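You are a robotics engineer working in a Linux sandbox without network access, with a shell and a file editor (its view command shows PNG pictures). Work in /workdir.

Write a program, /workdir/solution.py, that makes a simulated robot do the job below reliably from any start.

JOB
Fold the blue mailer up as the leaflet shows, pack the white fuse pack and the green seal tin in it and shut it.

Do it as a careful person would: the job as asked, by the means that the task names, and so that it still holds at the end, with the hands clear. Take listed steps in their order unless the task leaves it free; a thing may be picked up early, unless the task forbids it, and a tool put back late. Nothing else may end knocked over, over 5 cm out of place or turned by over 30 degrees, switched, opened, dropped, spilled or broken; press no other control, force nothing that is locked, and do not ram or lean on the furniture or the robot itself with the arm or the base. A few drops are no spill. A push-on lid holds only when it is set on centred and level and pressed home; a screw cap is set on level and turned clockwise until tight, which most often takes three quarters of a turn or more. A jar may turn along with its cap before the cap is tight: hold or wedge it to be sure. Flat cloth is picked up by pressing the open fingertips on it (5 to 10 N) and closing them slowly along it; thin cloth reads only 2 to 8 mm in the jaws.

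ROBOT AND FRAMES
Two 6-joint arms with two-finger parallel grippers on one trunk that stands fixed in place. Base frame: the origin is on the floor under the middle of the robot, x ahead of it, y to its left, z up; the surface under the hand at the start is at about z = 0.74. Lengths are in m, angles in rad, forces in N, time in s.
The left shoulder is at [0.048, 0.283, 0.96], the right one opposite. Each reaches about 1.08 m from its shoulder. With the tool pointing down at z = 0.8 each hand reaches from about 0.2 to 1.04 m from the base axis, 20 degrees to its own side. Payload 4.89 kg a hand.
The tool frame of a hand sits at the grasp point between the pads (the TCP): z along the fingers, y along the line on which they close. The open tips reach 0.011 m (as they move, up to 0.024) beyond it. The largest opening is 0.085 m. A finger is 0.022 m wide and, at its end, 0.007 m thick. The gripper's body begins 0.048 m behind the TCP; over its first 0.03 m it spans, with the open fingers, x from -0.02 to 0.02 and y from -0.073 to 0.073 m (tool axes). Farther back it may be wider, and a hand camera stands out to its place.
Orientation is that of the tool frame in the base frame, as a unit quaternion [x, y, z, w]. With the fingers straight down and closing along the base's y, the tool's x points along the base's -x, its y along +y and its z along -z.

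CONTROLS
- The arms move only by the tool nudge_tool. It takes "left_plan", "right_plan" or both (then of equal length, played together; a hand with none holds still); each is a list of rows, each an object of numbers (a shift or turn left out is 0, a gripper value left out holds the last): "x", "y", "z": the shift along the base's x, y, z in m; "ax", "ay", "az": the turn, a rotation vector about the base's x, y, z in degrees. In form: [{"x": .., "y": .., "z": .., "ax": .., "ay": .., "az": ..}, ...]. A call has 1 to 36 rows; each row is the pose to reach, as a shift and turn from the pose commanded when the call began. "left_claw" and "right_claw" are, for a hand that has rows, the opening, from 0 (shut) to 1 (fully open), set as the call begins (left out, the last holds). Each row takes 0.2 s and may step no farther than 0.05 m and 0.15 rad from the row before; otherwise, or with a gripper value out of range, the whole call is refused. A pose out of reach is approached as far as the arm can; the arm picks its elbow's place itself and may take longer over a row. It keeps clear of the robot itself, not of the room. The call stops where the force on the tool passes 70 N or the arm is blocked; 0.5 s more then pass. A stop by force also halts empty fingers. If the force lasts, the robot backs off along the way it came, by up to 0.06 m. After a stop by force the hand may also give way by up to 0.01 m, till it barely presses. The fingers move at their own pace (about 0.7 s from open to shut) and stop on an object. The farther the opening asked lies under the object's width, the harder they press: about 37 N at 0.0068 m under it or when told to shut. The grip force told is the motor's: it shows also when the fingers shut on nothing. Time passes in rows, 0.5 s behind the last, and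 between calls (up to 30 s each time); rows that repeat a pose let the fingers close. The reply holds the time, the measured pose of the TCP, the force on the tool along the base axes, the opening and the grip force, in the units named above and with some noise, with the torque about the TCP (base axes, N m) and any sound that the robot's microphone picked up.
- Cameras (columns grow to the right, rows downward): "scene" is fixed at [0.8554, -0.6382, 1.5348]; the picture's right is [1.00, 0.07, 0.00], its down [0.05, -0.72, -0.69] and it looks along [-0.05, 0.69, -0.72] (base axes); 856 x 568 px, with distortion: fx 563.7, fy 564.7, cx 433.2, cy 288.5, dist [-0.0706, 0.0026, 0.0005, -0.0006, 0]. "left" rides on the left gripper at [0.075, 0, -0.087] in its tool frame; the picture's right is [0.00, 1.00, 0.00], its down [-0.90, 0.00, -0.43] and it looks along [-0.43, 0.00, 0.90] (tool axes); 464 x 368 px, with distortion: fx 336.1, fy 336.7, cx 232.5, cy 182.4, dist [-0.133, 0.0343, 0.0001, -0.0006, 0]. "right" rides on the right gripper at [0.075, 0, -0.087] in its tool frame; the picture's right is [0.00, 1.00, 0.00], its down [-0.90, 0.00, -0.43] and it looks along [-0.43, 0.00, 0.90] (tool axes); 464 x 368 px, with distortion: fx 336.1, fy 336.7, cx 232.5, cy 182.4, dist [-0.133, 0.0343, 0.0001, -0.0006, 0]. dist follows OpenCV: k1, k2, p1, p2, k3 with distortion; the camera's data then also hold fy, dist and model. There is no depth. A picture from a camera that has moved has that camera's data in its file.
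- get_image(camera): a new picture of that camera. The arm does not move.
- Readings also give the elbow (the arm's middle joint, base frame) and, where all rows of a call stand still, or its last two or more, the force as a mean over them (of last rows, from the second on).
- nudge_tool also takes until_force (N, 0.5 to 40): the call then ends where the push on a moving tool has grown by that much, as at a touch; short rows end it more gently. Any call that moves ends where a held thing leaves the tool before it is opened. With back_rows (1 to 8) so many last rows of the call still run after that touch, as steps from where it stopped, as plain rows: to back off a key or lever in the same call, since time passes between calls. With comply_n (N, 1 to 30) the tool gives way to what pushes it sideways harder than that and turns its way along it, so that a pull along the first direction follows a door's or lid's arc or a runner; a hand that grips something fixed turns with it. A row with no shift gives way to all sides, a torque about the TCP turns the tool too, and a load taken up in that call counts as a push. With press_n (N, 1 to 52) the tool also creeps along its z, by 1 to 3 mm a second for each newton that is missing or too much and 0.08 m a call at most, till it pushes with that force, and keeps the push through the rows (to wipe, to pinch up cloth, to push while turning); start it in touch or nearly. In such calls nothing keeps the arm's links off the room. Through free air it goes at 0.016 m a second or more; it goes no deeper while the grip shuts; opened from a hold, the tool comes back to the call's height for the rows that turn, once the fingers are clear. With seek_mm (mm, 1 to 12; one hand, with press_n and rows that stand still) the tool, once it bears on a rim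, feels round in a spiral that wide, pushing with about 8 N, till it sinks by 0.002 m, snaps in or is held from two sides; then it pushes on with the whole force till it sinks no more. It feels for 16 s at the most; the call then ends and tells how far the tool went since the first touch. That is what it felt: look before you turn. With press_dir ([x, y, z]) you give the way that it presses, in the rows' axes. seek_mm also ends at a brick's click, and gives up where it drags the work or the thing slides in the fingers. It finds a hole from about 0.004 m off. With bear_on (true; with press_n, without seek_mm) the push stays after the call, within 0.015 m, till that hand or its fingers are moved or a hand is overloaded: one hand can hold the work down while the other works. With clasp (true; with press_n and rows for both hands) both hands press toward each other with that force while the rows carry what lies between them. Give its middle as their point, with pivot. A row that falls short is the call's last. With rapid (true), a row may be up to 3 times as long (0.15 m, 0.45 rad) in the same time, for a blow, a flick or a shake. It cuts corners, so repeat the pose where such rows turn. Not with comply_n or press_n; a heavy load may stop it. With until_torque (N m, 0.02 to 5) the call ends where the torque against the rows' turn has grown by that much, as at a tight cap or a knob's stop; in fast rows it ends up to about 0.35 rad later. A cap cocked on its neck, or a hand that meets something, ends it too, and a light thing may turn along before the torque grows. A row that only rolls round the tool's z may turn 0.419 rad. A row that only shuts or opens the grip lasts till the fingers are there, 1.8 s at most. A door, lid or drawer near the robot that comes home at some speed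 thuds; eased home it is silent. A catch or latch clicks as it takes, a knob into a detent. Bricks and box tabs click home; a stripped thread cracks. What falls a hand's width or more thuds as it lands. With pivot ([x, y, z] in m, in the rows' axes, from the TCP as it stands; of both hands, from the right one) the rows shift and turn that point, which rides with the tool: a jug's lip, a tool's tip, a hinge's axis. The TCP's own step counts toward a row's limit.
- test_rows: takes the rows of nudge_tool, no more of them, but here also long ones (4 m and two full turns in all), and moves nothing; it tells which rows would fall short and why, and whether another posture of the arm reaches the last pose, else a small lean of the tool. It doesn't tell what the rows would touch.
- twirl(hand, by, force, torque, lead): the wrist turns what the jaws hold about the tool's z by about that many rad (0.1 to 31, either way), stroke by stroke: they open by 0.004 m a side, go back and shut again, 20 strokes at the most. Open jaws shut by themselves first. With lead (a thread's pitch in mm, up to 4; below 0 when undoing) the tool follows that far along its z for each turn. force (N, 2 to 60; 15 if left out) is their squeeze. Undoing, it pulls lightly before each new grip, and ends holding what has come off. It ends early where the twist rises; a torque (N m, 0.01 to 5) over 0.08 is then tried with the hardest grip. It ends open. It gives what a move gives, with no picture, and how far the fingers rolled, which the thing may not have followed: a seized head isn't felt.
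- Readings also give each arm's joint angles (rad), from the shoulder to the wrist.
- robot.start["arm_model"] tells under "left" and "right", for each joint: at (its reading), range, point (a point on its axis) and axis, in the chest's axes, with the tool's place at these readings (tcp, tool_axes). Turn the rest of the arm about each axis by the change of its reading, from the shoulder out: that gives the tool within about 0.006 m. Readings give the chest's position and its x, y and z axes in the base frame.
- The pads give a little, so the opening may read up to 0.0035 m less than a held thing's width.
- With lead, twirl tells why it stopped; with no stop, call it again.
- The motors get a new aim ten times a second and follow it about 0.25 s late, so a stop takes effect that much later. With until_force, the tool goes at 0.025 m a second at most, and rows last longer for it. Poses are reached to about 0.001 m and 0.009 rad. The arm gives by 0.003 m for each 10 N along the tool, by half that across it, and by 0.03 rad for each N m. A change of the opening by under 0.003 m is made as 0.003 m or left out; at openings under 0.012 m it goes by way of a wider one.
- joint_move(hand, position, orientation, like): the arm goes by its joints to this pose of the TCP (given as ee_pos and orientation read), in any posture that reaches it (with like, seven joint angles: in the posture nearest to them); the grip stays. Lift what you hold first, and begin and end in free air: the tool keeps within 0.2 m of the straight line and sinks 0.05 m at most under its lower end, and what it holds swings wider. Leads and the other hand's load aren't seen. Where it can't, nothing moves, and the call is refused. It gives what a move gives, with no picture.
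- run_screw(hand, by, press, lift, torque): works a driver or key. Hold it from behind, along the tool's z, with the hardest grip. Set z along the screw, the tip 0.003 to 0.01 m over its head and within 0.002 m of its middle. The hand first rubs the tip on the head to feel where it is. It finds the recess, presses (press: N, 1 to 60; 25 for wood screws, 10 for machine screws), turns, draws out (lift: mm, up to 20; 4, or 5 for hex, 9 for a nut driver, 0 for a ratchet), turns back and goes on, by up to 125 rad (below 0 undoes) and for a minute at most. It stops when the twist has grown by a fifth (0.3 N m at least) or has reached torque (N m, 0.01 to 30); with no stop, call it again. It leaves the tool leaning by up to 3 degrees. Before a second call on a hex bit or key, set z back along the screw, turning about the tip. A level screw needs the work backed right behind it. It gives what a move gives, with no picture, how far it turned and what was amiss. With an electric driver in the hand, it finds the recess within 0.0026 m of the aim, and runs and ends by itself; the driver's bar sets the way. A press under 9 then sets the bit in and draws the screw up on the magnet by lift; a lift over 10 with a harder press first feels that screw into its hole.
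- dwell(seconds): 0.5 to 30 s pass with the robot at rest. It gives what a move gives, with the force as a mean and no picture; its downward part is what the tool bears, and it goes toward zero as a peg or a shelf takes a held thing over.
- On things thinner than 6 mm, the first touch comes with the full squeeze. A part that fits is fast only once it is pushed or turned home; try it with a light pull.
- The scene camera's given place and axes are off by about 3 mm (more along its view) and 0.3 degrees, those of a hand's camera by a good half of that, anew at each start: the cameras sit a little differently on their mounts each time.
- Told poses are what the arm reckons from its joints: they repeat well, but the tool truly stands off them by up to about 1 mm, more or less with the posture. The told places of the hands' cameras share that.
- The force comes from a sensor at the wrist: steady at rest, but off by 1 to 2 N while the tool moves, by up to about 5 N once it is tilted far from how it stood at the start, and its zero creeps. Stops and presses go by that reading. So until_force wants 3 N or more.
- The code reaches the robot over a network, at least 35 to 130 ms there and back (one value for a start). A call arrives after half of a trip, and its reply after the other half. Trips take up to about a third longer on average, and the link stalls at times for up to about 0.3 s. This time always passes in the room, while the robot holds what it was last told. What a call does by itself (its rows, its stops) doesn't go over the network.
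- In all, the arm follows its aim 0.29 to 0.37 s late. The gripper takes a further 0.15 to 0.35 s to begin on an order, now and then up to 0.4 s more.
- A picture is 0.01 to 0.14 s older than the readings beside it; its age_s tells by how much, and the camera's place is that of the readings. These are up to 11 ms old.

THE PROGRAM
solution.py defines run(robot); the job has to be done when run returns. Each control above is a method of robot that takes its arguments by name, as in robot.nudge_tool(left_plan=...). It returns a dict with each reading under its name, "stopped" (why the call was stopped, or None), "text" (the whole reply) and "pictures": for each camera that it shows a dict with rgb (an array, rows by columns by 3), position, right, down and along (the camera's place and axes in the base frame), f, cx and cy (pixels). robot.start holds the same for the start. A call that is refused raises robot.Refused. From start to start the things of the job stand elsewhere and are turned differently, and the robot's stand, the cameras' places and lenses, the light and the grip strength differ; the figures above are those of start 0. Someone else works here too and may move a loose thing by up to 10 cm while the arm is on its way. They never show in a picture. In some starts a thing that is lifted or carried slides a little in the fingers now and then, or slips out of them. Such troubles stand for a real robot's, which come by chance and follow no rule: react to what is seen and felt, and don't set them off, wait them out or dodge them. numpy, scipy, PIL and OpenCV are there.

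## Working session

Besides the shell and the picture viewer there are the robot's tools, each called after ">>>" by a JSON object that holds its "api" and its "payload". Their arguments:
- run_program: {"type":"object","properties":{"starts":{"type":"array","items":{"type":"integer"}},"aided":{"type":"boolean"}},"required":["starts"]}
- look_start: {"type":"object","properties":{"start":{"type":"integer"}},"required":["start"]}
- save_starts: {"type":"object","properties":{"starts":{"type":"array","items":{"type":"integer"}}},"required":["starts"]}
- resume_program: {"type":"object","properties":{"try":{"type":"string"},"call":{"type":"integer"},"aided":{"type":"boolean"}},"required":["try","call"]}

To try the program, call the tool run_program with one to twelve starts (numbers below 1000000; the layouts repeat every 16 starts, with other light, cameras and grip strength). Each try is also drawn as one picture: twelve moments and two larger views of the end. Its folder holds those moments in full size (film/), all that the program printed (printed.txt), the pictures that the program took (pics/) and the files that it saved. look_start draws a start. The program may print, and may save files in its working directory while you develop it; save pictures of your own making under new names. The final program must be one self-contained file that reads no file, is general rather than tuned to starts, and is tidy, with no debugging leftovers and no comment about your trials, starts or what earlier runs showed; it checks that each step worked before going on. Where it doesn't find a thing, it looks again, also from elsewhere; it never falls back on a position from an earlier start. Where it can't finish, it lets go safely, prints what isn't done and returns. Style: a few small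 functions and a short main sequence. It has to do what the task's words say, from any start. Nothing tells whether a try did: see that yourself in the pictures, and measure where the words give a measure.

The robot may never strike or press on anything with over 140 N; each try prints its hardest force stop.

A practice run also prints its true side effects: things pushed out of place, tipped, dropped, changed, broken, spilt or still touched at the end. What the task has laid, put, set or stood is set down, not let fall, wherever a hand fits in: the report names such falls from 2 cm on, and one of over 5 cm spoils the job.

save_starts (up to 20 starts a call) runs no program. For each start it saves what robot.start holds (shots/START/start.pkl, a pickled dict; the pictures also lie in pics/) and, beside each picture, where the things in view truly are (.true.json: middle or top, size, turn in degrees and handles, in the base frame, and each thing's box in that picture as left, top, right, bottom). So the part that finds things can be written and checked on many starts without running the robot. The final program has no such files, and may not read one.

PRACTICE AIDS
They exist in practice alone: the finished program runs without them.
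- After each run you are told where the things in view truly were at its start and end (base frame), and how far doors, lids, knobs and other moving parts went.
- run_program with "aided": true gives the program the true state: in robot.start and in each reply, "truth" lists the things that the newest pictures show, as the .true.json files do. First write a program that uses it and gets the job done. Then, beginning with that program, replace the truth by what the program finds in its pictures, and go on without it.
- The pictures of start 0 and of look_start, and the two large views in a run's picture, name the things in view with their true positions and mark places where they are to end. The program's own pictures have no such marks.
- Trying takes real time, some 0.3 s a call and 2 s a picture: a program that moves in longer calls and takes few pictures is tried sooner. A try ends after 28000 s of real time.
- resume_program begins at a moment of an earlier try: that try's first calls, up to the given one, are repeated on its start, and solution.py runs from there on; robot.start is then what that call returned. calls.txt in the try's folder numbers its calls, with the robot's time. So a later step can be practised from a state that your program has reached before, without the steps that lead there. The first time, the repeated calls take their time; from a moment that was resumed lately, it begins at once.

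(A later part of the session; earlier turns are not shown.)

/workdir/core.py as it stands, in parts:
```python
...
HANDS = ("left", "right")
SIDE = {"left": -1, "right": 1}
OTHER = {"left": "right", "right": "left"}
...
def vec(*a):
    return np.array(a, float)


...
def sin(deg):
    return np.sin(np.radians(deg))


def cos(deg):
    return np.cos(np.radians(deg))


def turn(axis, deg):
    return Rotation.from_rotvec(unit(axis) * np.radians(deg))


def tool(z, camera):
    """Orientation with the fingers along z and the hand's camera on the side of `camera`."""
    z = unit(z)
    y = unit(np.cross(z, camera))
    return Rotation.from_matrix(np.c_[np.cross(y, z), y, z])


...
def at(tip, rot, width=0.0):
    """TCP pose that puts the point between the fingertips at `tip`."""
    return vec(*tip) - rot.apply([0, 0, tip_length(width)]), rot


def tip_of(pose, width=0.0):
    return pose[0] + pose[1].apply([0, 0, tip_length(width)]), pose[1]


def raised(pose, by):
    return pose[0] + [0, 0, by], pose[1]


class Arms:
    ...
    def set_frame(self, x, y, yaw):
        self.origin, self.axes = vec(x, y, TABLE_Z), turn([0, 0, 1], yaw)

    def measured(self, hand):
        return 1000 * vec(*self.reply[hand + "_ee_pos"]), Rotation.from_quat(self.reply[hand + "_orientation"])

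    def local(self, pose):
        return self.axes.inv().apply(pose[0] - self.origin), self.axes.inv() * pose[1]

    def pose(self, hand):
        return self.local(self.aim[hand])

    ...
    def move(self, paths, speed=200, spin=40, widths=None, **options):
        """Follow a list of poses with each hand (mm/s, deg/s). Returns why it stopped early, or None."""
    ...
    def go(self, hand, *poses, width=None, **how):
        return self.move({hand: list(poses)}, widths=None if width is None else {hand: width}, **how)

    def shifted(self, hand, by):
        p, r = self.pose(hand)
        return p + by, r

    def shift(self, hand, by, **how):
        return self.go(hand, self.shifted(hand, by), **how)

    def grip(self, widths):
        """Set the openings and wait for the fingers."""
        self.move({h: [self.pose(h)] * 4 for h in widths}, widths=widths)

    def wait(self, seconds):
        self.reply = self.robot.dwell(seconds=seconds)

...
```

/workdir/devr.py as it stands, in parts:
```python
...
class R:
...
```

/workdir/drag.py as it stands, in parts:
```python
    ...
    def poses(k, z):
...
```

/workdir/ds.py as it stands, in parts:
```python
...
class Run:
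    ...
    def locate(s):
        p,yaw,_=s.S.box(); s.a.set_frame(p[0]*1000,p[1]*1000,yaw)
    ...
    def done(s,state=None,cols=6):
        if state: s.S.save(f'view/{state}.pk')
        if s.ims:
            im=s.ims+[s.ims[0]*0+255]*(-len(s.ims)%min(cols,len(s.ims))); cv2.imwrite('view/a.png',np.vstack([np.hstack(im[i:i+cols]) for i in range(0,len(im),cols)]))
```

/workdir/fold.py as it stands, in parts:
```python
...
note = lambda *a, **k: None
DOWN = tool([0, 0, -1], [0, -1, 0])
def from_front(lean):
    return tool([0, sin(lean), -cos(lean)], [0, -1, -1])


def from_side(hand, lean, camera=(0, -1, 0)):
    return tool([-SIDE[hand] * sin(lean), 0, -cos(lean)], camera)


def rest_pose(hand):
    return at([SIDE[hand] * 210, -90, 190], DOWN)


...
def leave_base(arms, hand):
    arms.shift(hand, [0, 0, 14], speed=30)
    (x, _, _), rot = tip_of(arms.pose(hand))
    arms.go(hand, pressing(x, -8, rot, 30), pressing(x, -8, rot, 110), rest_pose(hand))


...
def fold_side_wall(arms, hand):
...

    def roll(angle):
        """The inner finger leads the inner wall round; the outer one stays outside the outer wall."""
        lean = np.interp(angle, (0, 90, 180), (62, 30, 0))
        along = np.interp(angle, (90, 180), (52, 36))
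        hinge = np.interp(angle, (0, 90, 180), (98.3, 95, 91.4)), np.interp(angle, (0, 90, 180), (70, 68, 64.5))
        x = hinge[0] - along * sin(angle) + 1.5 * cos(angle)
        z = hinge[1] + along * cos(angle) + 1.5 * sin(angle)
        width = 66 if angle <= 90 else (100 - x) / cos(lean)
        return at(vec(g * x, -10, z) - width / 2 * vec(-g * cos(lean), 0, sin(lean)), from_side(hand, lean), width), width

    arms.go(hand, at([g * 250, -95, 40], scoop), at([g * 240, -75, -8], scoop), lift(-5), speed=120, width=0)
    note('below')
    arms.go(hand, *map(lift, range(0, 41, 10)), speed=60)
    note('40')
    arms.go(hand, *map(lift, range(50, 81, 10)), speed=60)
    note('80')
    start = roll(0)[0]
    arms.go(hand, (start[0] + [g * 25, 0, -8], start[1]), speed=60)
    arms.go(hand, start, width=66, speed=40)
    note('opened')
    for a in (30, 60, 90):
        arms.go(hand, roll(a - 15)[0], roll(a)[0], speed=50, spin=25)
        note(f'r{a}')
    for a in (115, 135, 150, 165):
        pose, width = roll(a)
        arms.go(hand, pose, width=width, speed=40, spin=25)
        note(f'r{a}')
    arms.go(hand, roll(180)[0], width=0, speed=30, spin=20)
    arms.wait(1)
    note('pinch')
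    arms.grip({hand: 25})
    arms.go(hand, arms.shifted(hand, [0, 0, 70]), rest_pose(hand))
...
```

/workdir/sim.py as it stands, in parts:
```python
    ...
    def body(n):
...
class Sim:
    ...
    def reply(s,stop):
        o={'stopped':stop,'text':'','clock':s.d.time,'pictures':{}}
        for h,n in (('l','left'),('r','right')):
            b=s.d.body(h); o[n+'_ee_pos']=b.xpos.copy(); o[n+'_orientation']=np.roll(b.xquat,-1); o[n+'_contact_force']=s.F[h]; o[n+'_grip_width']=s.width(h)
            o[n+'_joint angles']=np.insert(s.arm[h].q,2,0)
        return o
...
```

```bash
cd /workdir && cat solution.py && cat devr.py && ls
```

```text
import sys; sys.path.insert(0,'/workdir')
from devr import *
from drag import *
from fold import *
def run(robot):
    r=R(robot,looks=('set','back wall','front wall')); a=r.a
    r.locate()
    fold_back_wall(a); a.set_frame(*r.blank())
    fold_front_wall(a); a.set_frame(*r.blank())
    r.looks=('ear',); r.cams=('left',)
    fold_ears(a,'right'); a.go('right',rest_pose('right')); leave_base(a,'left'); r.cams=('scene',); r.locate(); r.cams=('right',)
    fold_ears(a,'left'); r.locate()
    r.looks=('upright','opened','r90','r115','r135','r150','r165','pinch','side wall')
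    right_walls(a,'left'); a.set_frame(*r.blank())
    fold_side_wall(a,'left'); print(r.look(('scene',)))
"""Real-sim dev helper: truth-based locate, notes."""
import numpy as np, core, fold
from dev import SH
np.set_printoptions(precision=1,suppress=True,linewidth=200)
class R:
    def __init__(s,robot,looks=(),cams=('scene',)):
        s.r=robot; s.a=core.Arms(robot); s.T={}; s.looks=looks; s.cams=cams; s.take(robot.start); fold.note=s.note; s.n=0
        for name in ('nudge_tool','dwell','get_image'): s.wrap(name)
    def wrap(s,name):
        f=getattr(s.r,name)
        def g(**k):
            s.n+=1; o=f(**k)
            odd={k:v for k,v in o.items() if 'sound' in k or 'heard' in k or 'click' in str(k)}
            if odd or (name!='get_image' and ('click' in o['text'] or 'thud' in o['text'])): print('   SOUND',s.n,odd or [l for l in o['text'].split('\n') if 'click' in l or 'thud' in l])
            return o
        try: setattr(s.r,name,g)
        except Exception as e: print('nowrap',e)
    def take(s,st):
        tr=st.get('truth',[]); tr=tr if isinstance(tr,list) else tr['things']
        for t in tr: s.T[t['name']]=t
        return {t['name']:t for t in tr}
    def blank(s):
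        m=s.T['blue mailer']; return m['centre'][0]*1000,m['centre'][1]*1000,m['yaw']
    def look(s,cams=None):
        seen={}
        for c in cams or s.cams: seen.update(s.take(s.r.get_image(camera=c)))
        s.ang={SH[n[12:]]:t['now'] for n,t in sorted(seen.items()) if 'now' in t and n[12:] in SH}
        return ' '.join(f'{k}={v:.0f}' for k,v in s.ang.items() if abs(v)>2.5)+(f" box{s.blank()} t{seen['blue mailer']['tilt']}" if 'blue mailer' in seen else ' nobox')
    def locate(s):
        print('#',s.n,s.look()); s.a.set_frame(*s.blank())
    def note(s,tag,**k):
        a=s.a; F=' '.join(f'{h[0]}{np.round(a.force(h)).astype(int)}' for h in core.HANDS)
        print(s.n,tag,F,s.look() if s.looks is True or tag in s.looks else '')
__pycache__
cage.py
core.py
dev.py
devr.py
drag.py
ds.py
fold.py
geo.py
grip_view.py
kin.py
pics
runs
shots
sim.py
solution.py
start0
t.py
t2.py
view
vis.py
```

```bash
cd /workdir && ls runs && sed -n 115,132p runs/026*/calls.txt | cut -c1-220; ls runs/026*/ runs/026*/pics | head -60; cat dev.py | head -30
```

```text
002_start0
003_start13
004_start13
005_start13
006_start13
007_start13
008_start13
009_start13
010_start13
011_start13
012_start13
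013_start13
014_start15
015_start13
016_start13
017_start13
018_start13
019_start13
020_start1
020_start2
021_start13
022_start13
023_start13
024_start13
025_start13
026_start13
115 248.3 s nudge_tool
116 248.3 s get_image
117 250.1 s nudge_tool
118 251.2 s nudge_tool
119 251.2 s get_image
120 252.9 s nudge_tool
121 252.9 s get_image
122 254.6 s nudge_tool
123 254.7 s get_image
124 256.4 s nudge_tool
125 257.9 s dwell
126 258.1 s get_image
127 260.1 s nudge_tool
128 262.4 s nudge_tool
129 263.6 s nudge_tool
130 266.4 s nudge_tool
131 266.5 s get_image
132 266.6 s get_image
runs/026_start13/:
calls.txt
film
film.png
pics
printed.txt
solution.py

runs/026_start13/pics:
027_scene.json
027_scene.png
045_scene.json
045_scene.png
051_scene.json
051_scene.png
064_scene.json
064_scene.png
070_scene.json
070_scene.png
086_left.json
086_left.png
095_left.json
095_left.png
100_scene.json
100_scene.png
114_right.json
114_right.png
123_right.json
123_right.png
124_right.json
124_right.png
127_right.json
127_right.png
131_right.json
131_right.png
139_right.json
139_right.png
143_right.json
143_right.png
145_right.json
145_right.png
148_right.json
148_right.png
150_right.json
150_right.png
153_right.json
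153_right.png
156_right.json
156_right.png
161_right.json
161_right.png
162_scene.json
162_scene.png
import numpy as np, cv2
from scipy.spatial.transform import Rotation as Rot
np.set_printoptions(precision=1,suppress=True,linewidth=200)
TIP=0.024
def unit(v): v=np.array(v,float); return v/np.linalg.norm(v)
def frame(z,y=None,x=None):
    z=unit(z)
    if y is None: y=np.cross(z,x)
    y=np.array(y,float); y=unit(y-z*(y@z))
    return Rot.from_matrix(np.c_[np.cross(y,z),y,z])
SH={'front wall':'F','back wall':'B','lid':'lid','tuck flap':'tuck'}
for s in ('left','right'):
    for a,b in (('front ear','fe'),('back ear','be'),('outer wall','o'),('wall top','t'),('inner wall','i'),('lid wing','w')): SH[s+' '+a]=s[0].upper()+b
class Dev:
    def __init__(s,robot):
        s.r=robot; s.st=robot.start; s.cmd={}; s.T={}
        for h in ('left','right'): s.sync(h)
        s.take(s.st)
    def take(s,st):
        for t in st.get('truth',[]) if isinstance(st.get('truth',[]),list) else st['truth']['things']: s.T[t['name']]=t
    def sync(s,h): s.cmd[h]=(np.array(s.st[h+'_ee_pos']),Rot.from_quat(s.st[h+'_orientation']))
    def setbox(s,c=None,yaw=None):
        m=s.T.get('blue mailer')
        if c is None: c,yaw=m['centre'],m['yaw']
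        s.c=np.array([c[0],c[1],0.74]); s.B=Rot.from_euler('z',yaw,degrees=True); s.yaw=yaw
    def pose(s,p,R,tip=TIP):
        Rw=s.B*R
        return s.c+s.B.apply(np.array(p,float)/1000)-Rw.apply([0,0,tip]),Rw
    def tip(s,h,tip=TIP):
        R=Rot.from_quat(s.st[h+'_orientation'])
```

```bash
cd /workdir && python3 -c "
import cv2,numpy as np
ims=[cv2.imread(f'runs/026_start13/pics/{n}_right.png') for n in (150,156,161)]
cv2.imwrite('view/a.png',np.hstack(ims))"
cat > solution.py <<'E'
import sys; sys.path.insert(0,'/workdir')
from devr import *
from drag import *
from fold import *
def run(robot):
    r=R(robot,looks=True,cams=('right',)); a=r.a
    a.set_frame(603,0,-89)
    hand='left'; g=-1
    a.shift('right',[0,0,-5],speed=20)
    print(tip_of(a.pose(hand),a.width(hand)),a.width(hand)); r.note('start')
    def roll(angle,along):
        lean = np.interp(angle, (0, 90, 160), (62, 30, 0))
        hinge = np.interp(angle, (0, 90, 180), (98.3, 95, 91.4)), np.interp(angle, (0, 90, 180), (70, 68, 64.5))
        x = hinge[0] - along * sin(angle) + 1.5 * cos(angle)
        z = hinge[1] + along * cos(angle) + 1.5 * sin(angle)
        width = 66 if angle <= 90 else (100 - x) / cos(lean)
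        return at(vec(g * x, -10, z) - width / 2 * vec(-g * cos(lean), 0, sin(lean)), from_side(hand, lean), width), width
    for an,al in ((147,52),(158,56)):
        p,w=roll(an,al); a.go(hand,p,width=w,speed=30,spin=20); r.note(f'r{an} w={a.width(hand):.1f}')
    for w in (22,14,0):
        a.go(hand,at([g*(100-max(w,10)/2),-10,12],DOWN,w),width=w,speed=20); a.wait(.5); r.note(f'w{w} {a.width(hand):.1f}')
    a.shift(hand,[0,0,-5],speed=15); r.note(f'down {a.width(hand):.1f}')
    a.grip({hand:25}); r.note('open')
    a.shift(hand,[0,0,90]); r.note('off')
E
```

```text
(no output)
```

View /workdir/view/a.png

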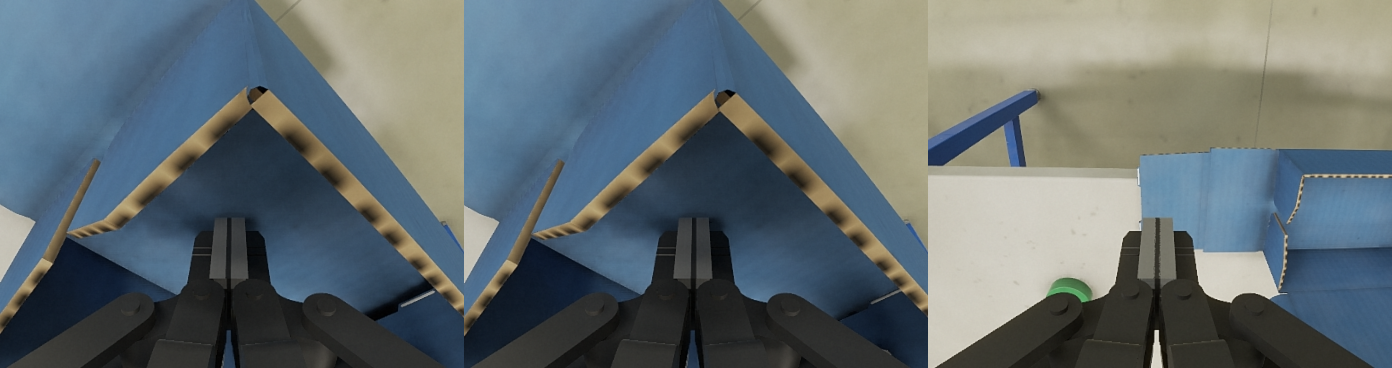

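```bash
cd /workdir && sed -i "/a.shift('right',\[0,0,-5\]/d" solution.py
```

```text
(no output)
```

>>> {"api": "resume_program", "payload": {"try": "026_start13", "call": 118, "aided": true}}

```text
start 13: the program ran to its end; ended at 267 s after 20 calls; force stops 0; side effects: kit box is still touched; picture: runs/027_start13/film.png
truly, at the start (base frame, m): blue mailer middle [0.75, -0.007, 0.741], turned -93.0 degrees; white fuse pack middle [0.749, 0.314, 0.749], turned 180.0 degrees; blue mailer inside top [0.754, -0.007, 0.743], turned -93.0 degrees; green seal tin middle [0.734, -0.315, 0.749], turned -176.0 degrees; blue mailer left inner wall middle [0.761, 0.192, 0.741], turned to 0.0 degrees (shut 90.0, open 0.0); blue mailer left wall top middle [0.759, 0.158, 0.741], turned to 0.0 degrees (shut 90.0, open 0.0); blue mailer left front ear middle [0.668, 0.119, 0.741], turned to -0.0 degrees (shut 90.0, open 0.0); blue mailer left outer wall middle [0.758, 0.123, 0.741], turned to -0.0 degrees (shut 90.0, open 0.0); blue mailer right front ear middle [0.655, -0.123, 0.741], turned to -0.0 degrees (shut 90.0, open 0.0); blue mailer right inner wall middle [0.74, -0.206, 0.741], turned to 0.0 degrees (shut 90.0, open 0.0); blue mailer left back ear middle [0.846, 0.109, 0.741], turned to 0.0 degrees (shut 90.0, open 0.0); blue mailer right wall top middle [0.741, -0.171, 0.741], turned to 0.0 degrees (shut 90.0, open 0.0); blue mailer right outer wall middle [0.743, -0.137, 0.741], turned to -0.0 degrees (shut 90.0, open 0.0); blue mailer front wall middle [0.66, -0.002, 0.741], turned to 0.0 degrees (shut 90.0, open 0.0); blue mailer left lid wing middle [0.936, 0.094, 0.741], turned to 0.0 degrees (shut 90.0, open 0.0);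 blue mailer right back ear middle [0.833, -0.133, 0.741], turned to 0.0 degrees (shut 90.0, open 0.0)
truly, at the end (base frame, m): blue mailer middle [0.603, 0.0, 0.741], turned -89.0 degrees; white fuse pack middle [0.749, 0.314, 0.749], turned 180.0 degrees; blue mailer inside top [0.607, 0.0, 0.743], turned -89.0 degrees; green seal tin middle [0.734, -0.315, 0.749], turned -176.0 degrees; blue mailer left wall top middle [0.602, 0.095, 0.805], turned to 77.9 degrees (shut 90.0, open 0.0); blue mailer right back ear middle [0.64, -0.094, 0.773], turned to 91.1 degrees (shut 90.0, open 0.0); blue mailer right front ear middle [0.572, -0.095, 0.772], turned to 91.6 degrees (shut 90.0, open 0.0); blue mailer back wall middle [0.664, 0.001, 0.773], turned to 87.0 degrees (shut 90.0, open 0.0); blue mailer front wall middle [0.544, -0.001, 0.773], turned to 89.1 degrees (shut 90.0, open 0.0); blue mailer left lid wing middle [0.666, 0.111, 0.862], turned to 0.0 degrees (shut 90.0, open 0.0); blue mailer left inner wall middle [0.602, 0.091, 0.775], turned to 101.3 degrees (shut 90.0, open 0.0); blue mailer left outer wall middle [0.602, 0.098, 0.773], turned to 89.7 degrees (shut 90.0, open 0.0); blue mailer right outer wall middle [0.606, -0.13, 0.741], turned to 0.0 degrees (shut 90.0, open 0.0); blue mailer left back ear middle [0.636, 0.096, 0.773], turned to 89.5 degrees (shut 90.0, open 0.0); blue mailer lid middle [0.668, 0.001, 0.862], turned to 0.4 degrees (shut 90.0, open 0.0); blue mailer right wall top middle [0.607, -0.165, 0.742], turned to 0.2 degrees (shut 90.0, open 0.0)
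truly, parts that move: blue mailer left inner wall turns from 90 (shut) to 0 (open) degrees: 0 at the start, 0 to 110.1 on the way, 101.3 at the end; blue mailer left wall top turns from 90 (shut) to 0 (open) degrees: 0 at the start, 0 to 98.4 on the way, 77.9 at the end; blue mailer left front ear turns from 90 (shut) to 0 (open) degrees: -0 at the start, -0 to -0 on the way, -0 at the end; blue mailer left outer wall turns from 90 (shut) to 0 (open) degrees: -0 at the start, -0 to 90.4 on the way, 89.7 at the end; blue mailer right front ear turns from 90 (shut) to 0 (open) degrees: -0 at the start, -36.6 to 157.4 on the way, 91.6 at the end; blue mailer right inner wall turns from 90 (shut) to 0 (open) degrees: 0 at the start, 0 to 0 on the way, 0 at the end; blue mailer left back ear turns from 90 (shut) to 0 (open) degrees: 0 at the start, -27.9 to 156.3 on the way, 89.5 at the end; blue mailer right wall top turns from 90 (shut) to 0 (open) degrees: 0 at the start, 0 to 0.2 on the way, 0.2 at the end
(array([-80.8, -10.2,  31. ]), Rotation.from_matrix(array([[ 0. , -1. ,  0.3],
                            [-1. , -0. ,  0. ],
                            [-0. , -0.3, -1. ]]))) 38.699999999999996
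0 start l[1 2 2] r[ 0  0 19] B=88 F=89 Lbe=90 Li=35 Lo=89 Lt=98 Rbe=91 Rfe=92 box(603.0, 0.0, -89.0) t0
2 r147 w=38.7 l[1 1 3] r[ 0  1 20] B=88 F=89 Lbe=90 Li=46 Lo=89 Lt=98 Rbe=91 Rfe=92 box(603.0, 0.0, -89.0) t0
4 r158 w=30.1 l[1 1 2] r[ 0  0 19] B=88 F=89 Lbe=90 Li=59 Lo=89 Lt=98 Rbe=91 Rfe=92 box(603.0, 0.0, -89.0) t0
7 w22 24.3 l[ 4 -1  3] r[ 0  0 20] B=87 F=89 Lbe=89 Li=74 Lo=89 Lt=90 Rbe=91 Rfe=92 box(603.0, 0.0, -89.0) t0
10 w14 16.3 l[3 0 5] r[-1  1 19] B=87 F=89 Lbe=90 Li=99 Lo=89 Lt=73 Rbe=91 Rfe=92 box(603.0, 0.0, -89.0) t0
13 w0 9.1 l[ 0 -2  8] r[ 0  1 19] B=87 F=89 Lbe=90 Li=110 Lo=90 Lt=70 Rbe=91 Rfe=92 box(603.0, 0.0, -89.0) t0
15 down 9.1 l[-1 -2 16] r[ 0  1 19] B=87 F=89 Lbe=90 Li=106 Lo=90 Lt=74 Rbe=91 Rfe=92 box(604.0, 0.0, -89.0) t0
17 open l[0 0 1] r[-1  0 20] B=87 F=89 Lbe=90 Li=102 Lo=90 Lt=78 Rbe=91 Rfe=92 box(603.0, 0.0, -89.0) t0
19 off l[ 0 -1  0] r[ 0  1 19] B=87 F=89 Lbe=90 Li=101 Lo=90 Lt=78 Rbe=91 Rfe=92 box(603.0, 0.0, -89.0) t0
```

```bash
cd /workdir && tail -3 runs/027*/calls.txt; cat > solution.py <<'E'
import sys; sys.path.insert(0,'/workdir')
from devr import *
from drag import *
from fold import *
def run(robot):
    r=R(robot,looks=True,cams=('right',)); a=r.a
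    a.set_frame(603,0,-89)
    hand='left'; g=-1
    a.go(hand,at([g*92,-10,80],DOWN),width=0); a.go(hand,at([g*92,-10,70],DOWN)); r.note('above')
    for z in (66,64,62,60,58,56,54):
        a.go(hand,at([g*92,-10,z],DOWN),speed=15); print(z,tip_of(a.local(a.measured(hand)))[0],a.reply.get('heard')); r.note('p')
    a.shift(hand,[0,0,60]); r.note('off')
E
```

```text
136 265.6 s get_image
137 266.9 s nudge_tool
138 266.9 s get_image
```

>>> {"api": "resume_program", "payload": {"try": "027_start13", "call": 137, "aided": true}}

```text
start 13: the program ran to its end; ended at 277 s after 19 calls; force stops 0; side effects: kit box is still touched; picture: runs/028_start13/film.png
truly, at the start (base frame, m): blue mailer middle [0.75, -0.007, 0.741], turned -93.0 degrees; white fuse pack middle [0.749, 0.314, 0.749], turned 180.0 degrees; blue mailer inside top [0.754, -0.007, 0.743], turned -93.0 degrees; green seal tin middle [0.734, -0.315, 0.749], turned -176.0 degrees; blue mailer left inner wall middle [0.761, 0.192, 0.741], turned to 0.0 degrees (shut 90.0, open 0.0); blue mailer left wall top middle [0.759, 0.158, 0.741], turned to 0.0 degrees (shut 90.0, open 0.0); blue mailer left front ear middle [0.668, 0.119, 0.741], turned to -0.0 degrees (shut 90.0, open 0.0); blue mailer left outer wall middle [0.758, 0.123, 0.741], turned to -0.0 degrees (shut 90.0, open 0.0); blue mailer right front ear middle [0.655, -0.123, 0.741], turned to -0.0 degrees (shut 90.0, open 0.0); blue mailer right inner wall middle [0.74, -0.206, 0.741], turned to 0.0 degrees (shut 90.0, open 0.0); blue mailer left back ear middle [0.846, 0.109, 0.741], turned to 0.0 degrees (shut 90.0, open 0.0); blue mailer right wall top middle [0.741, -0.171, 0.741], turned to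 0.0 degrees (shut 90.0, open 0.0); blue mailer right outer wall middle [0.743, -0.137, 0.741], turned to -0.0 degrees (shut 90.0, open 0.0); blue mailer front wall middle [0.66, -0.002, 0.741], turned to 0.0 degrees (shut 90.0, open 0.0); blue mailer left lid wing middle [0.936, 0.094, 0.741], turned to 0.0 degrees (shut 90.0, open 0.0); blue mailer right back ear middle [0.833, -0.133, 0.741], turned to 0.0 degrees (shut 90.0, open 0.0)
truly, at the end (base frame, m): blue mailer middle [0.604, 0.0, 0.741], turned -89.0 degrees; white fuse pack middle [0.749, 0.314, 0.749], turned 180.0 degrees; blue mailer inside top [0.608, 0.0, 0.743], turned -89.0 degrees; green seal tin middle [0.734, -0.315, 0.749], turned -176.0 degrees; blue mailer right back ear middle [0.639, -0.094, 0.773], turned to 91.1 degrees (shut 90.0, open 0.0); blue mailer right front ear middle [0.572, -0.095, 0.772], turned to 91.6 degrees (shut 90.0, open 0.0); blue mailer back wall middle [0.664, 0.001, 0.773], turned to 88.0 degrees (shut 90.0, open 0.0); blue mailer front wall middle [0.544, -0.001, 0.773], turned to 89.1 degrees (shut 90.0, open 0.0); blue mailer left wall top middle [0.602, 0.095, 0.804], turned to 93.6 degrees (shut 90.0, open 0.0); blue mailer left lid wing middle [0.664, 0.111, 0.863], turned to 0.0 degrees (shut 90.0, open 0.0); blue mailer right outer wall middle [0.606, -0.13, 0.741], turned to 0.0 degrees (shut 90.0, open 0.0); blue mailer left inner wall middle [0.602, 0.091, 0.773], turned to 85.8 degrees (shut 90.0, open 0.0); blue mailer left outer wall middle [0.602, 0.098, 0.773], turned to 89.6 degrees (shut 90.0, open 0.0); blue mailer left front ear middle [0.569, 0.094, 0.772], turned to 89.5 degrees (shut 90.0, open 0.0); blue mailer left back ear middle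 [0.636, 0.095, 0.773], turned to 89.5 degrees (shut 90.0, open 0.0); blue mailer lid middle [0.666, 0.001, 0.862], turned to 0.4 degrees (shut 90.0, open 0.0)
truly, parts that move: blue mailer left inner wall turns from 90 (shut) to 0 (open) degrees: 0 at the start, 0 to 110.1 on the way, 85.8 at the end; blue mailer left wall top turns from 90 (shut) to 0 (open) degrees: 0 at the start, 0 to 98.4 on the way, 93.6 at the end; blue mailer left front ear turns from 90 (shut) to 0 (open) degrees: -0 at the start, -0 to 91.8 on the way, 89.5 at the end; blue mailer left outer wall turns from 90 (shut) to 0 (open) degrees: -0 at the start, -0 to 90 on the way, 89.6 at the end; blue mailer right front ear turns from 90 (shut) to 0 (open) degrees: -0 at the start, -0 to 91.7 on the way, 91.6 at the end; blue mailer right inner wall turns from 90 (shut) to 0 (open) degrees: 0 at the start, 0 to 0 on the way, 0 at the end; blue mailer left back ear turns from 90 (shut) to 0 (open) degrees: 0 at the start, 0 to 89.5 on the way, 89.5 at the end; blue mailer right wall top turns from 90 (shut) to 0 (open) degrees: 0 at the start, 0 to 0.2 on the way, 0.2 at the end
2 above l[1 0 0] r[ 0  0 20] B=87 F=89 Lfe=90 Li=101 Lo=90 Lt=78 Rbe=91 Rfe=92 box(603.0, 0.0, -89.0) t0
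   SOUND 4 {'heard': 'click, click'}
66 [-91.6  -9.1  66.6] click, click
4 p l[0 1 2] r[ 0  0 20] B=87 F=89 Lfe=90 Li=99 Lo=90 Lt=80 Rbe=91 Rfe=92 box(603.0, 0.0, -89.0) t0
64 [-91.6  -9.3  66.3] None
6 p l[0 0 6] r[ 0  0 20] B=88 F=89 Lfe=90 Li=99 Lo=90 Lt=80 Rbe=91 Rfe=92 box(603.0, 0.0, -89.0) t0
62 [-91.3  -9.3  66.1] None
8 p l[ 0 -1 11] r[ 0  0 19] B=88 F=89 Lfe=90 Li=99 Lo=90 Lt=81 Rbe=91 Rfe=92 box(603.0, 0.0, -89.0) t0
60 [-91.3  -9.3  65.8] None
10 p l[ 0 -3 15] r[ 0  1 19] B=88 F=89 Lfe=90 Li=94 Lo=90 Lt=85 Rbe=91 Rfe=92 box(604.0, 0.0, -89.0) t0
58 [-91.2  -9.3  65.4] None
12 p l[ 1 -3 17] r[ 0  1 19] B=88 F=89 Lfe=90 Li=91 Lo=90 Lt=89 Rbe=91 Rfe=92 box(604.0, 0.0, -89.0) t0
56 [-91.2  -9.3  64.9] None
14 p l[ 1 -4 21] r[ 0  1 19] B=88 F=89 Lfe=90 Li=86 Lo=90 Lt=95 Rbe=91 Rfe=92 box(604.0, 0.0, -89.0) t0
54 [-91.   -9.2  64.8] None
16 p l[ 1 -5 25] r[ 0  1 19] B=88 F=89 Lfe=90 Li=86 Lo=90 Lt=95 Rbe=91 Rfe=92 box(604.0, 0.0, -89.0) t0
18 off l[0 1 0] r[ 0  0 20] B=88 F=89 Lfe=90 Li=86 Lo=90 Lt=94 Rbe=91 Rfe=92 box(604.0, 0.0, -89.0) t0
```

```bash
cd /workdir
python3 - <<'E'
import re
s=open('fold.py').read()
a=s.index("    def roll(angle):"); b=s.index("    arms.go(hand, at([g * 250")
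s=s[:a]+'''    def roll(angle):
        """The inner finger leads the inner wall round; the outer one stays outside the outer wall."""
        lean, along = np.interp(angle, (0, 90, 160), (62, 30, 0)), np.interp(angle, (90, 135, 158), (52, 48, 56))
        hinge = np.interp(angle, (0, 90, 180), (98.3, 95, 91.4)), np.interp(angle, (0, 90, 180), (70, 68, 64.5))
        x = hinge[0] - along * sin(angle) + 1.5 * cos(angle)
        z = hinge[1] + along * cos(angle) + 1.5 * sin(angle)
        width = 66 if angle <= 90 else (100 - x) / cos(lean)
        return at(vec(g * x, -10, z) - width / 2 * vec(-g * cos(lean), 0, sin(lean)), from_side(hand, lean), width), width

'''+s[b:]
a=s.index("    for a in (115, 135, 150, 165):")
s=s[:a]+'''    for a in (115, 135, 147, 158):
        pose, width = roll(a)
        arms.go(hand, pose, width=width, speed=40, spin=25)
        note(f'r{a}')
    for width in (22, 14, 0):
        arms.go(hand, at([g * (100 - max(width, 10) / 2), -10, 12], DOWN, width), width=width, speed=10)
    arms.shift(hand, [0, 0, -4], speed=10)
    note('pinch')
    arms.grip({hand: 25})
    arms.shift(hand, [0, 0, 75])
    arms.grip({hand: 0})
    arms.go(hand, at([g * 92, -10, 70], DOWN), speed=60)
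    arms.go(hand, at([g * 92, -10, 58.5], DOWN), speed=15)
    note('pressed')
    arms.go(hand, arms.shifted(hand, [0, 0, 40]), rest_pose(hand))
    leave_base(arms, OTHER[hand])
    note('side wall')
'''
open('fold.py','w').write(s)
E
cat > lid.py <<'E'
from core import *
from fold import DOWN, from_front, rest_pose
import fold
note = lambda t: fold.note(t)
LID_HINGE = vec(0, 60.5, 64.5)
LID_LENGTH = 114.7
LID_OPEN = -2.0


def about(pose, point, axis, deg):
    spin = turn(axis, deg)
    return point + spin.apply(pose[0] - point), spin * pose[1]


def backed(pose, by):
    return pose[0] - pose[1].apply([0, 0, by]), pose[1]


def with_lid(pose, angle):
    """A pose given from the upright lid's hinge, when the lid leans forward by `angle`."""
    return about((pose[0] + LID_HINGE, pose[1]), LID_HINGE, [1, 0, 0], angle)


def push_in(arms, hand, by):
    """Push the box back from the table's edge with two fingers on its front wall."""
    rot = from_front(20)
    arms.go(hand, at([0, -100, 90], rot, 70), at([0, -85, 18], rot, 70), width=70)
    arms.go(hand, at([0, -71 + by, 18], rot, 70), speed=40)
    arms.go(hand, arms.shifted(hand, [0, -20, 0]), arms.shifted(hand, [0, -40, 70]), rest_pose(hand))
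    note('pushed in')


def edge_grip(hand):
    g = SIDE[hand]
    return tool([-g, 0, -1], [g, 0, -1])


def on_wing(hand, folded=0, lid=LID_OPEN):
    g = SIDE[hand]
    return with_lid(about(at([g * 115, 0, 74], edge_grip(hand), 3), vec(g * 87, 0, 0), [0, 0, -g], folded), lid)


def on_tuck(hand, folded=0):
    pose = at([SIDE[hand] * 56, 0, LID_LENGTH + 24], edge_grip(hand), 3)
    return with_lid(about(pose, vec(0, 0, LID_LENGTH), [1, 0, 0], folded), LID_OPEN)


def take_edges(arms, poses):
    arms.move({h: [backed(p, 70)] for h, p in poses.items()}, widths={h: 36 for h in poses})
    arms.move({h: [p] for h, p in poses.items()}, speed=80)
    arms.grip({h: 0 for h in poses})


def fold_tuck(arms):
    take_edges(arms, {"left": on_wing("left"), "right": on_tuck("right")})
    note('tuck taken')
    arms.go("right", *(on_tuck("right", a) for a in range(10, 101, 10)), spin=25)
    note('tuck 100')
    arms.go("right", *(on_tuck("right", a) for a in range(90, 55, -10)), spin=25)
    arms.grip({"right": 24})
    arms.go("right", backed(on_tuck("right", 60), 70), speed=80)
    note('tuck left')


def fold_wings(arms):
    take_edges(arms, {"right": on_wing("right")})
    note('wings taken')
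    arms.move({h: [on_wing(h, a) for a in np.linspace(0, 95, 11)] for h in HANDS}, spin=25)
    note('wings 95')
    arms.move({h: [on_wing(h, 95, a) for a in range(0, 43, 6)] for h in HANDS}, spin=15)
    note('lid 42')
    arms.wait(3)
    arms.grip({h: 16 for h in HANDS})
    note('let go')
    arms.move({h: [backed(on_wing(h, 95, 42), 50)] for h in HANDS}, speed=60)
    arms.move({h: [arms.shifted(h, [SIDE[h] * 70, -20, 40]), rest_pose(h)] for h in HANDS})
    note('wings')


def shut_lid(arms):
    """The left hand backs the box; one right finger bends the tuck flap in while the other brings the lid down."""
    width = 42

    def straddle(lid, out=0, lean=None):
        tip, _ = with_lid((vec(0, 1.5, LID_LENGTH - 32 + out), DOWN), lid)
        lean = lid - 29 if lean is None else lean
        rot = tool([0, sin(lean), -cos(lean)], [1, 0, 0])
        return at(tip - width / 2 * vec(0, cos(lean), sin(lean)), rot, width)

    back = tool([0, -sin(15), -cos(15)], [0, -1, 0])
    back = tool([sin(25), -sin(10), -1], [0, -1, 0])
    back = tool([sin(35), 0, -cos(35)], [-1, 0, 0])
    arms.move({"left": [at([-190, 95, 150], back), at([0, 95, 110], back), at([0, 85, 25], back)],
               "right": [raised(straddle(30, 25), 70)]}, widths={"left": 0, "right": width})
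    arms.go("left", at([0, 73, 25], back), speed=40)
    note('backed')
    arms.go("right", straddle(25, 22), speed=100)
    arms.go("right", straddle(44, 22), speed=40)
    note('on lid')
    arms.go("right", straddle(46), speed=25)
    note('tuck bent')
    arms.go("right", *map(straddle, (52, 58, 62)), speed=25)
    note('62')
    arms.go("right", *map(straddle, (66, 69)), speed=25)
    note('69')
    arms.go("right", straddle(71, 14, 20), straddle(74, 14, 0), speed=25)
    note('74')
    arms.go("right", *(straddle(a, 14, 0) for a in (80, 86, 90, 93)), speed=25)
    note('shut')
    arms.wait(10)
    arms.shift("right", [0, 0, 12], speed=20)
    arms.move({"left": [arms.shifted("left", [0, 20, 0]), at([-40, 95, 130], back), rest_pose("left")],
               "right": [arms.shifted("right", [0, 0, 40]), arms.shifted("right", [0, 0, 90]), rest_pose("right")]})
    note('lid')
E
cat > t3.py <<'E'
from ds import *
from fold import *
from lid import *
r=Run('s2',views=((0,30),(90,5)),half=.22); a=r.a
r.only=('tuck taken','tuck 100','wings taken','wings 95','lid 42','wings')
push_in(a,'right',50); r.locate(); r.S.m.body('base').mass[0]+=.1
fold_tuck(a); fold_wings(a); r.done('s3')
E
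time python3 t3.py
```

```text
pushed in F=89 B=86 Rfe=90 Rbe=90 Ro=90 Rt=90 Ri=90 Lfe=90 Lbe=90 Lo=90 Lt=90 Li=90 | box [-0. 50.] 0.5 t0 {'R', 'L'} 
       
tuck taken F=89 B=88 Rfe=90 Rbe=90 Ro=90 Rt=90 Ri=90 Lfe=90 Lbe=90 Lo=90 Lt=90 Li=90 | box [-1.1 -0.9] 0.5 t0 {'R', 'L'} 
       r.pad-|tuck:41 r.pad+|tuck:36 l.pad+|Lw:38 l.pad-|Lw:39
tuck 100  F=89 B=88 tuck=100 Rfe=90 Rbe=90 Ro=90 Rt=90 Ri=90 Lfe=90 Lbe=90 Lo=90 Lt=90 Li=90 | box [-2.3 -0.2] 0.4 t0 {'R', 'L'} {'low r': 5}
       r.pad+|tuck:38 r.pad-|tuck:42 l.pad+|Lw:43 l.pad-|Lw:42
tuck left F=89 B=87 tuck=49 Rfe=90 Rbe=90 Ro=90 Rt=90 Ri=90 Lfe=90 Lbe=90 Lo=90 Lt=90 Li=90 | box [-4.6 -2.2] 0.1 t0 {'R', 'L'} 
       r.pad+|tuck:41 r.pad-|tuck:38 l.pad+|Lw:39 l.pad-|Lw:41
wings taken F=89 B=87 tuck=47 Rfe=90 Rbe=90 Ro=90 Rt=90 Ri=90 Lfe=90 Lbe=90 Lo=90 Lt=90 Li=90 | box [-4.5 -1.5] 0.5 t0 {'R', 'L'} 
       l.pad+|Lw:38 l.pad-|Lw:39 r.pad+|Rw:38 r.pad-|Rw:39
wings 95  F=89 B=87 tuck=47 Rfe=90 Rbe=90 Ro=90 Rt=90 Ri=90 Rw=98 Lfe=90 Lbe=90 Lo=90 Lt=90 Li=90 Lw=92 | box [ 3.5 -0.3] 3.5 t0 {'R', 'L'} 
       r.pad+|Rw:41 r.pad-|Rw:39 l.pad+|Lw:39 l.pad-|Lw:42
lid 42    F=89 B=92 lid=41 tuck=47 Rfe=90 Rbe=90 Ro=90 Rt=90 Ri=90 Rw=98 Lfe=90 Lbe=90 Lo=90 Lt=90 Li=90 Lw=92 | box [3.8 4.8] 2.6 t2 {'R', 'L'} 
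       r.pad+|Rw:40 r.pad-|Rw:40 l.pad+|Lw:41 l.pad-|Lw:42 B|Ri:3 B|Li:3
let go    F=89 B=92 lid=30 tuck=47 Rfe=90 Rbe=90 Ro=90 Rt=90 Ri=90 Rw=88 Lfe=90 Lbe=90 Lo=90 Lt=90 Li=90 Lw=85 | box [1.2 3.7] 1.6 t0 {'R', 'L'} 
       B|Ri:2 B|Li:2 r.pad+|Rw:40 r.pad-|Rw:41 l.pad+|Lw:40 l.pad-|Lw:40 Lw|Li:1
wings     F=89 B=91 lid=18 tuck=47 Rfe=90 Rbe=90 Ro=90 Rt=90 Ri=90 Rw=57 Lfe=90 Lbe=90 Lo=90 Lt=90 Li=90 Lw=52 | box [ 11.6 -36. ] 3.5 t0 {'R', 'L'} 
       B|Ri:1 B|Li:1 r.pad-|Rw:2 l.pad+|Lw:3
real	0m12.139s
user	0m12.095s
sys	0m0.091s
```

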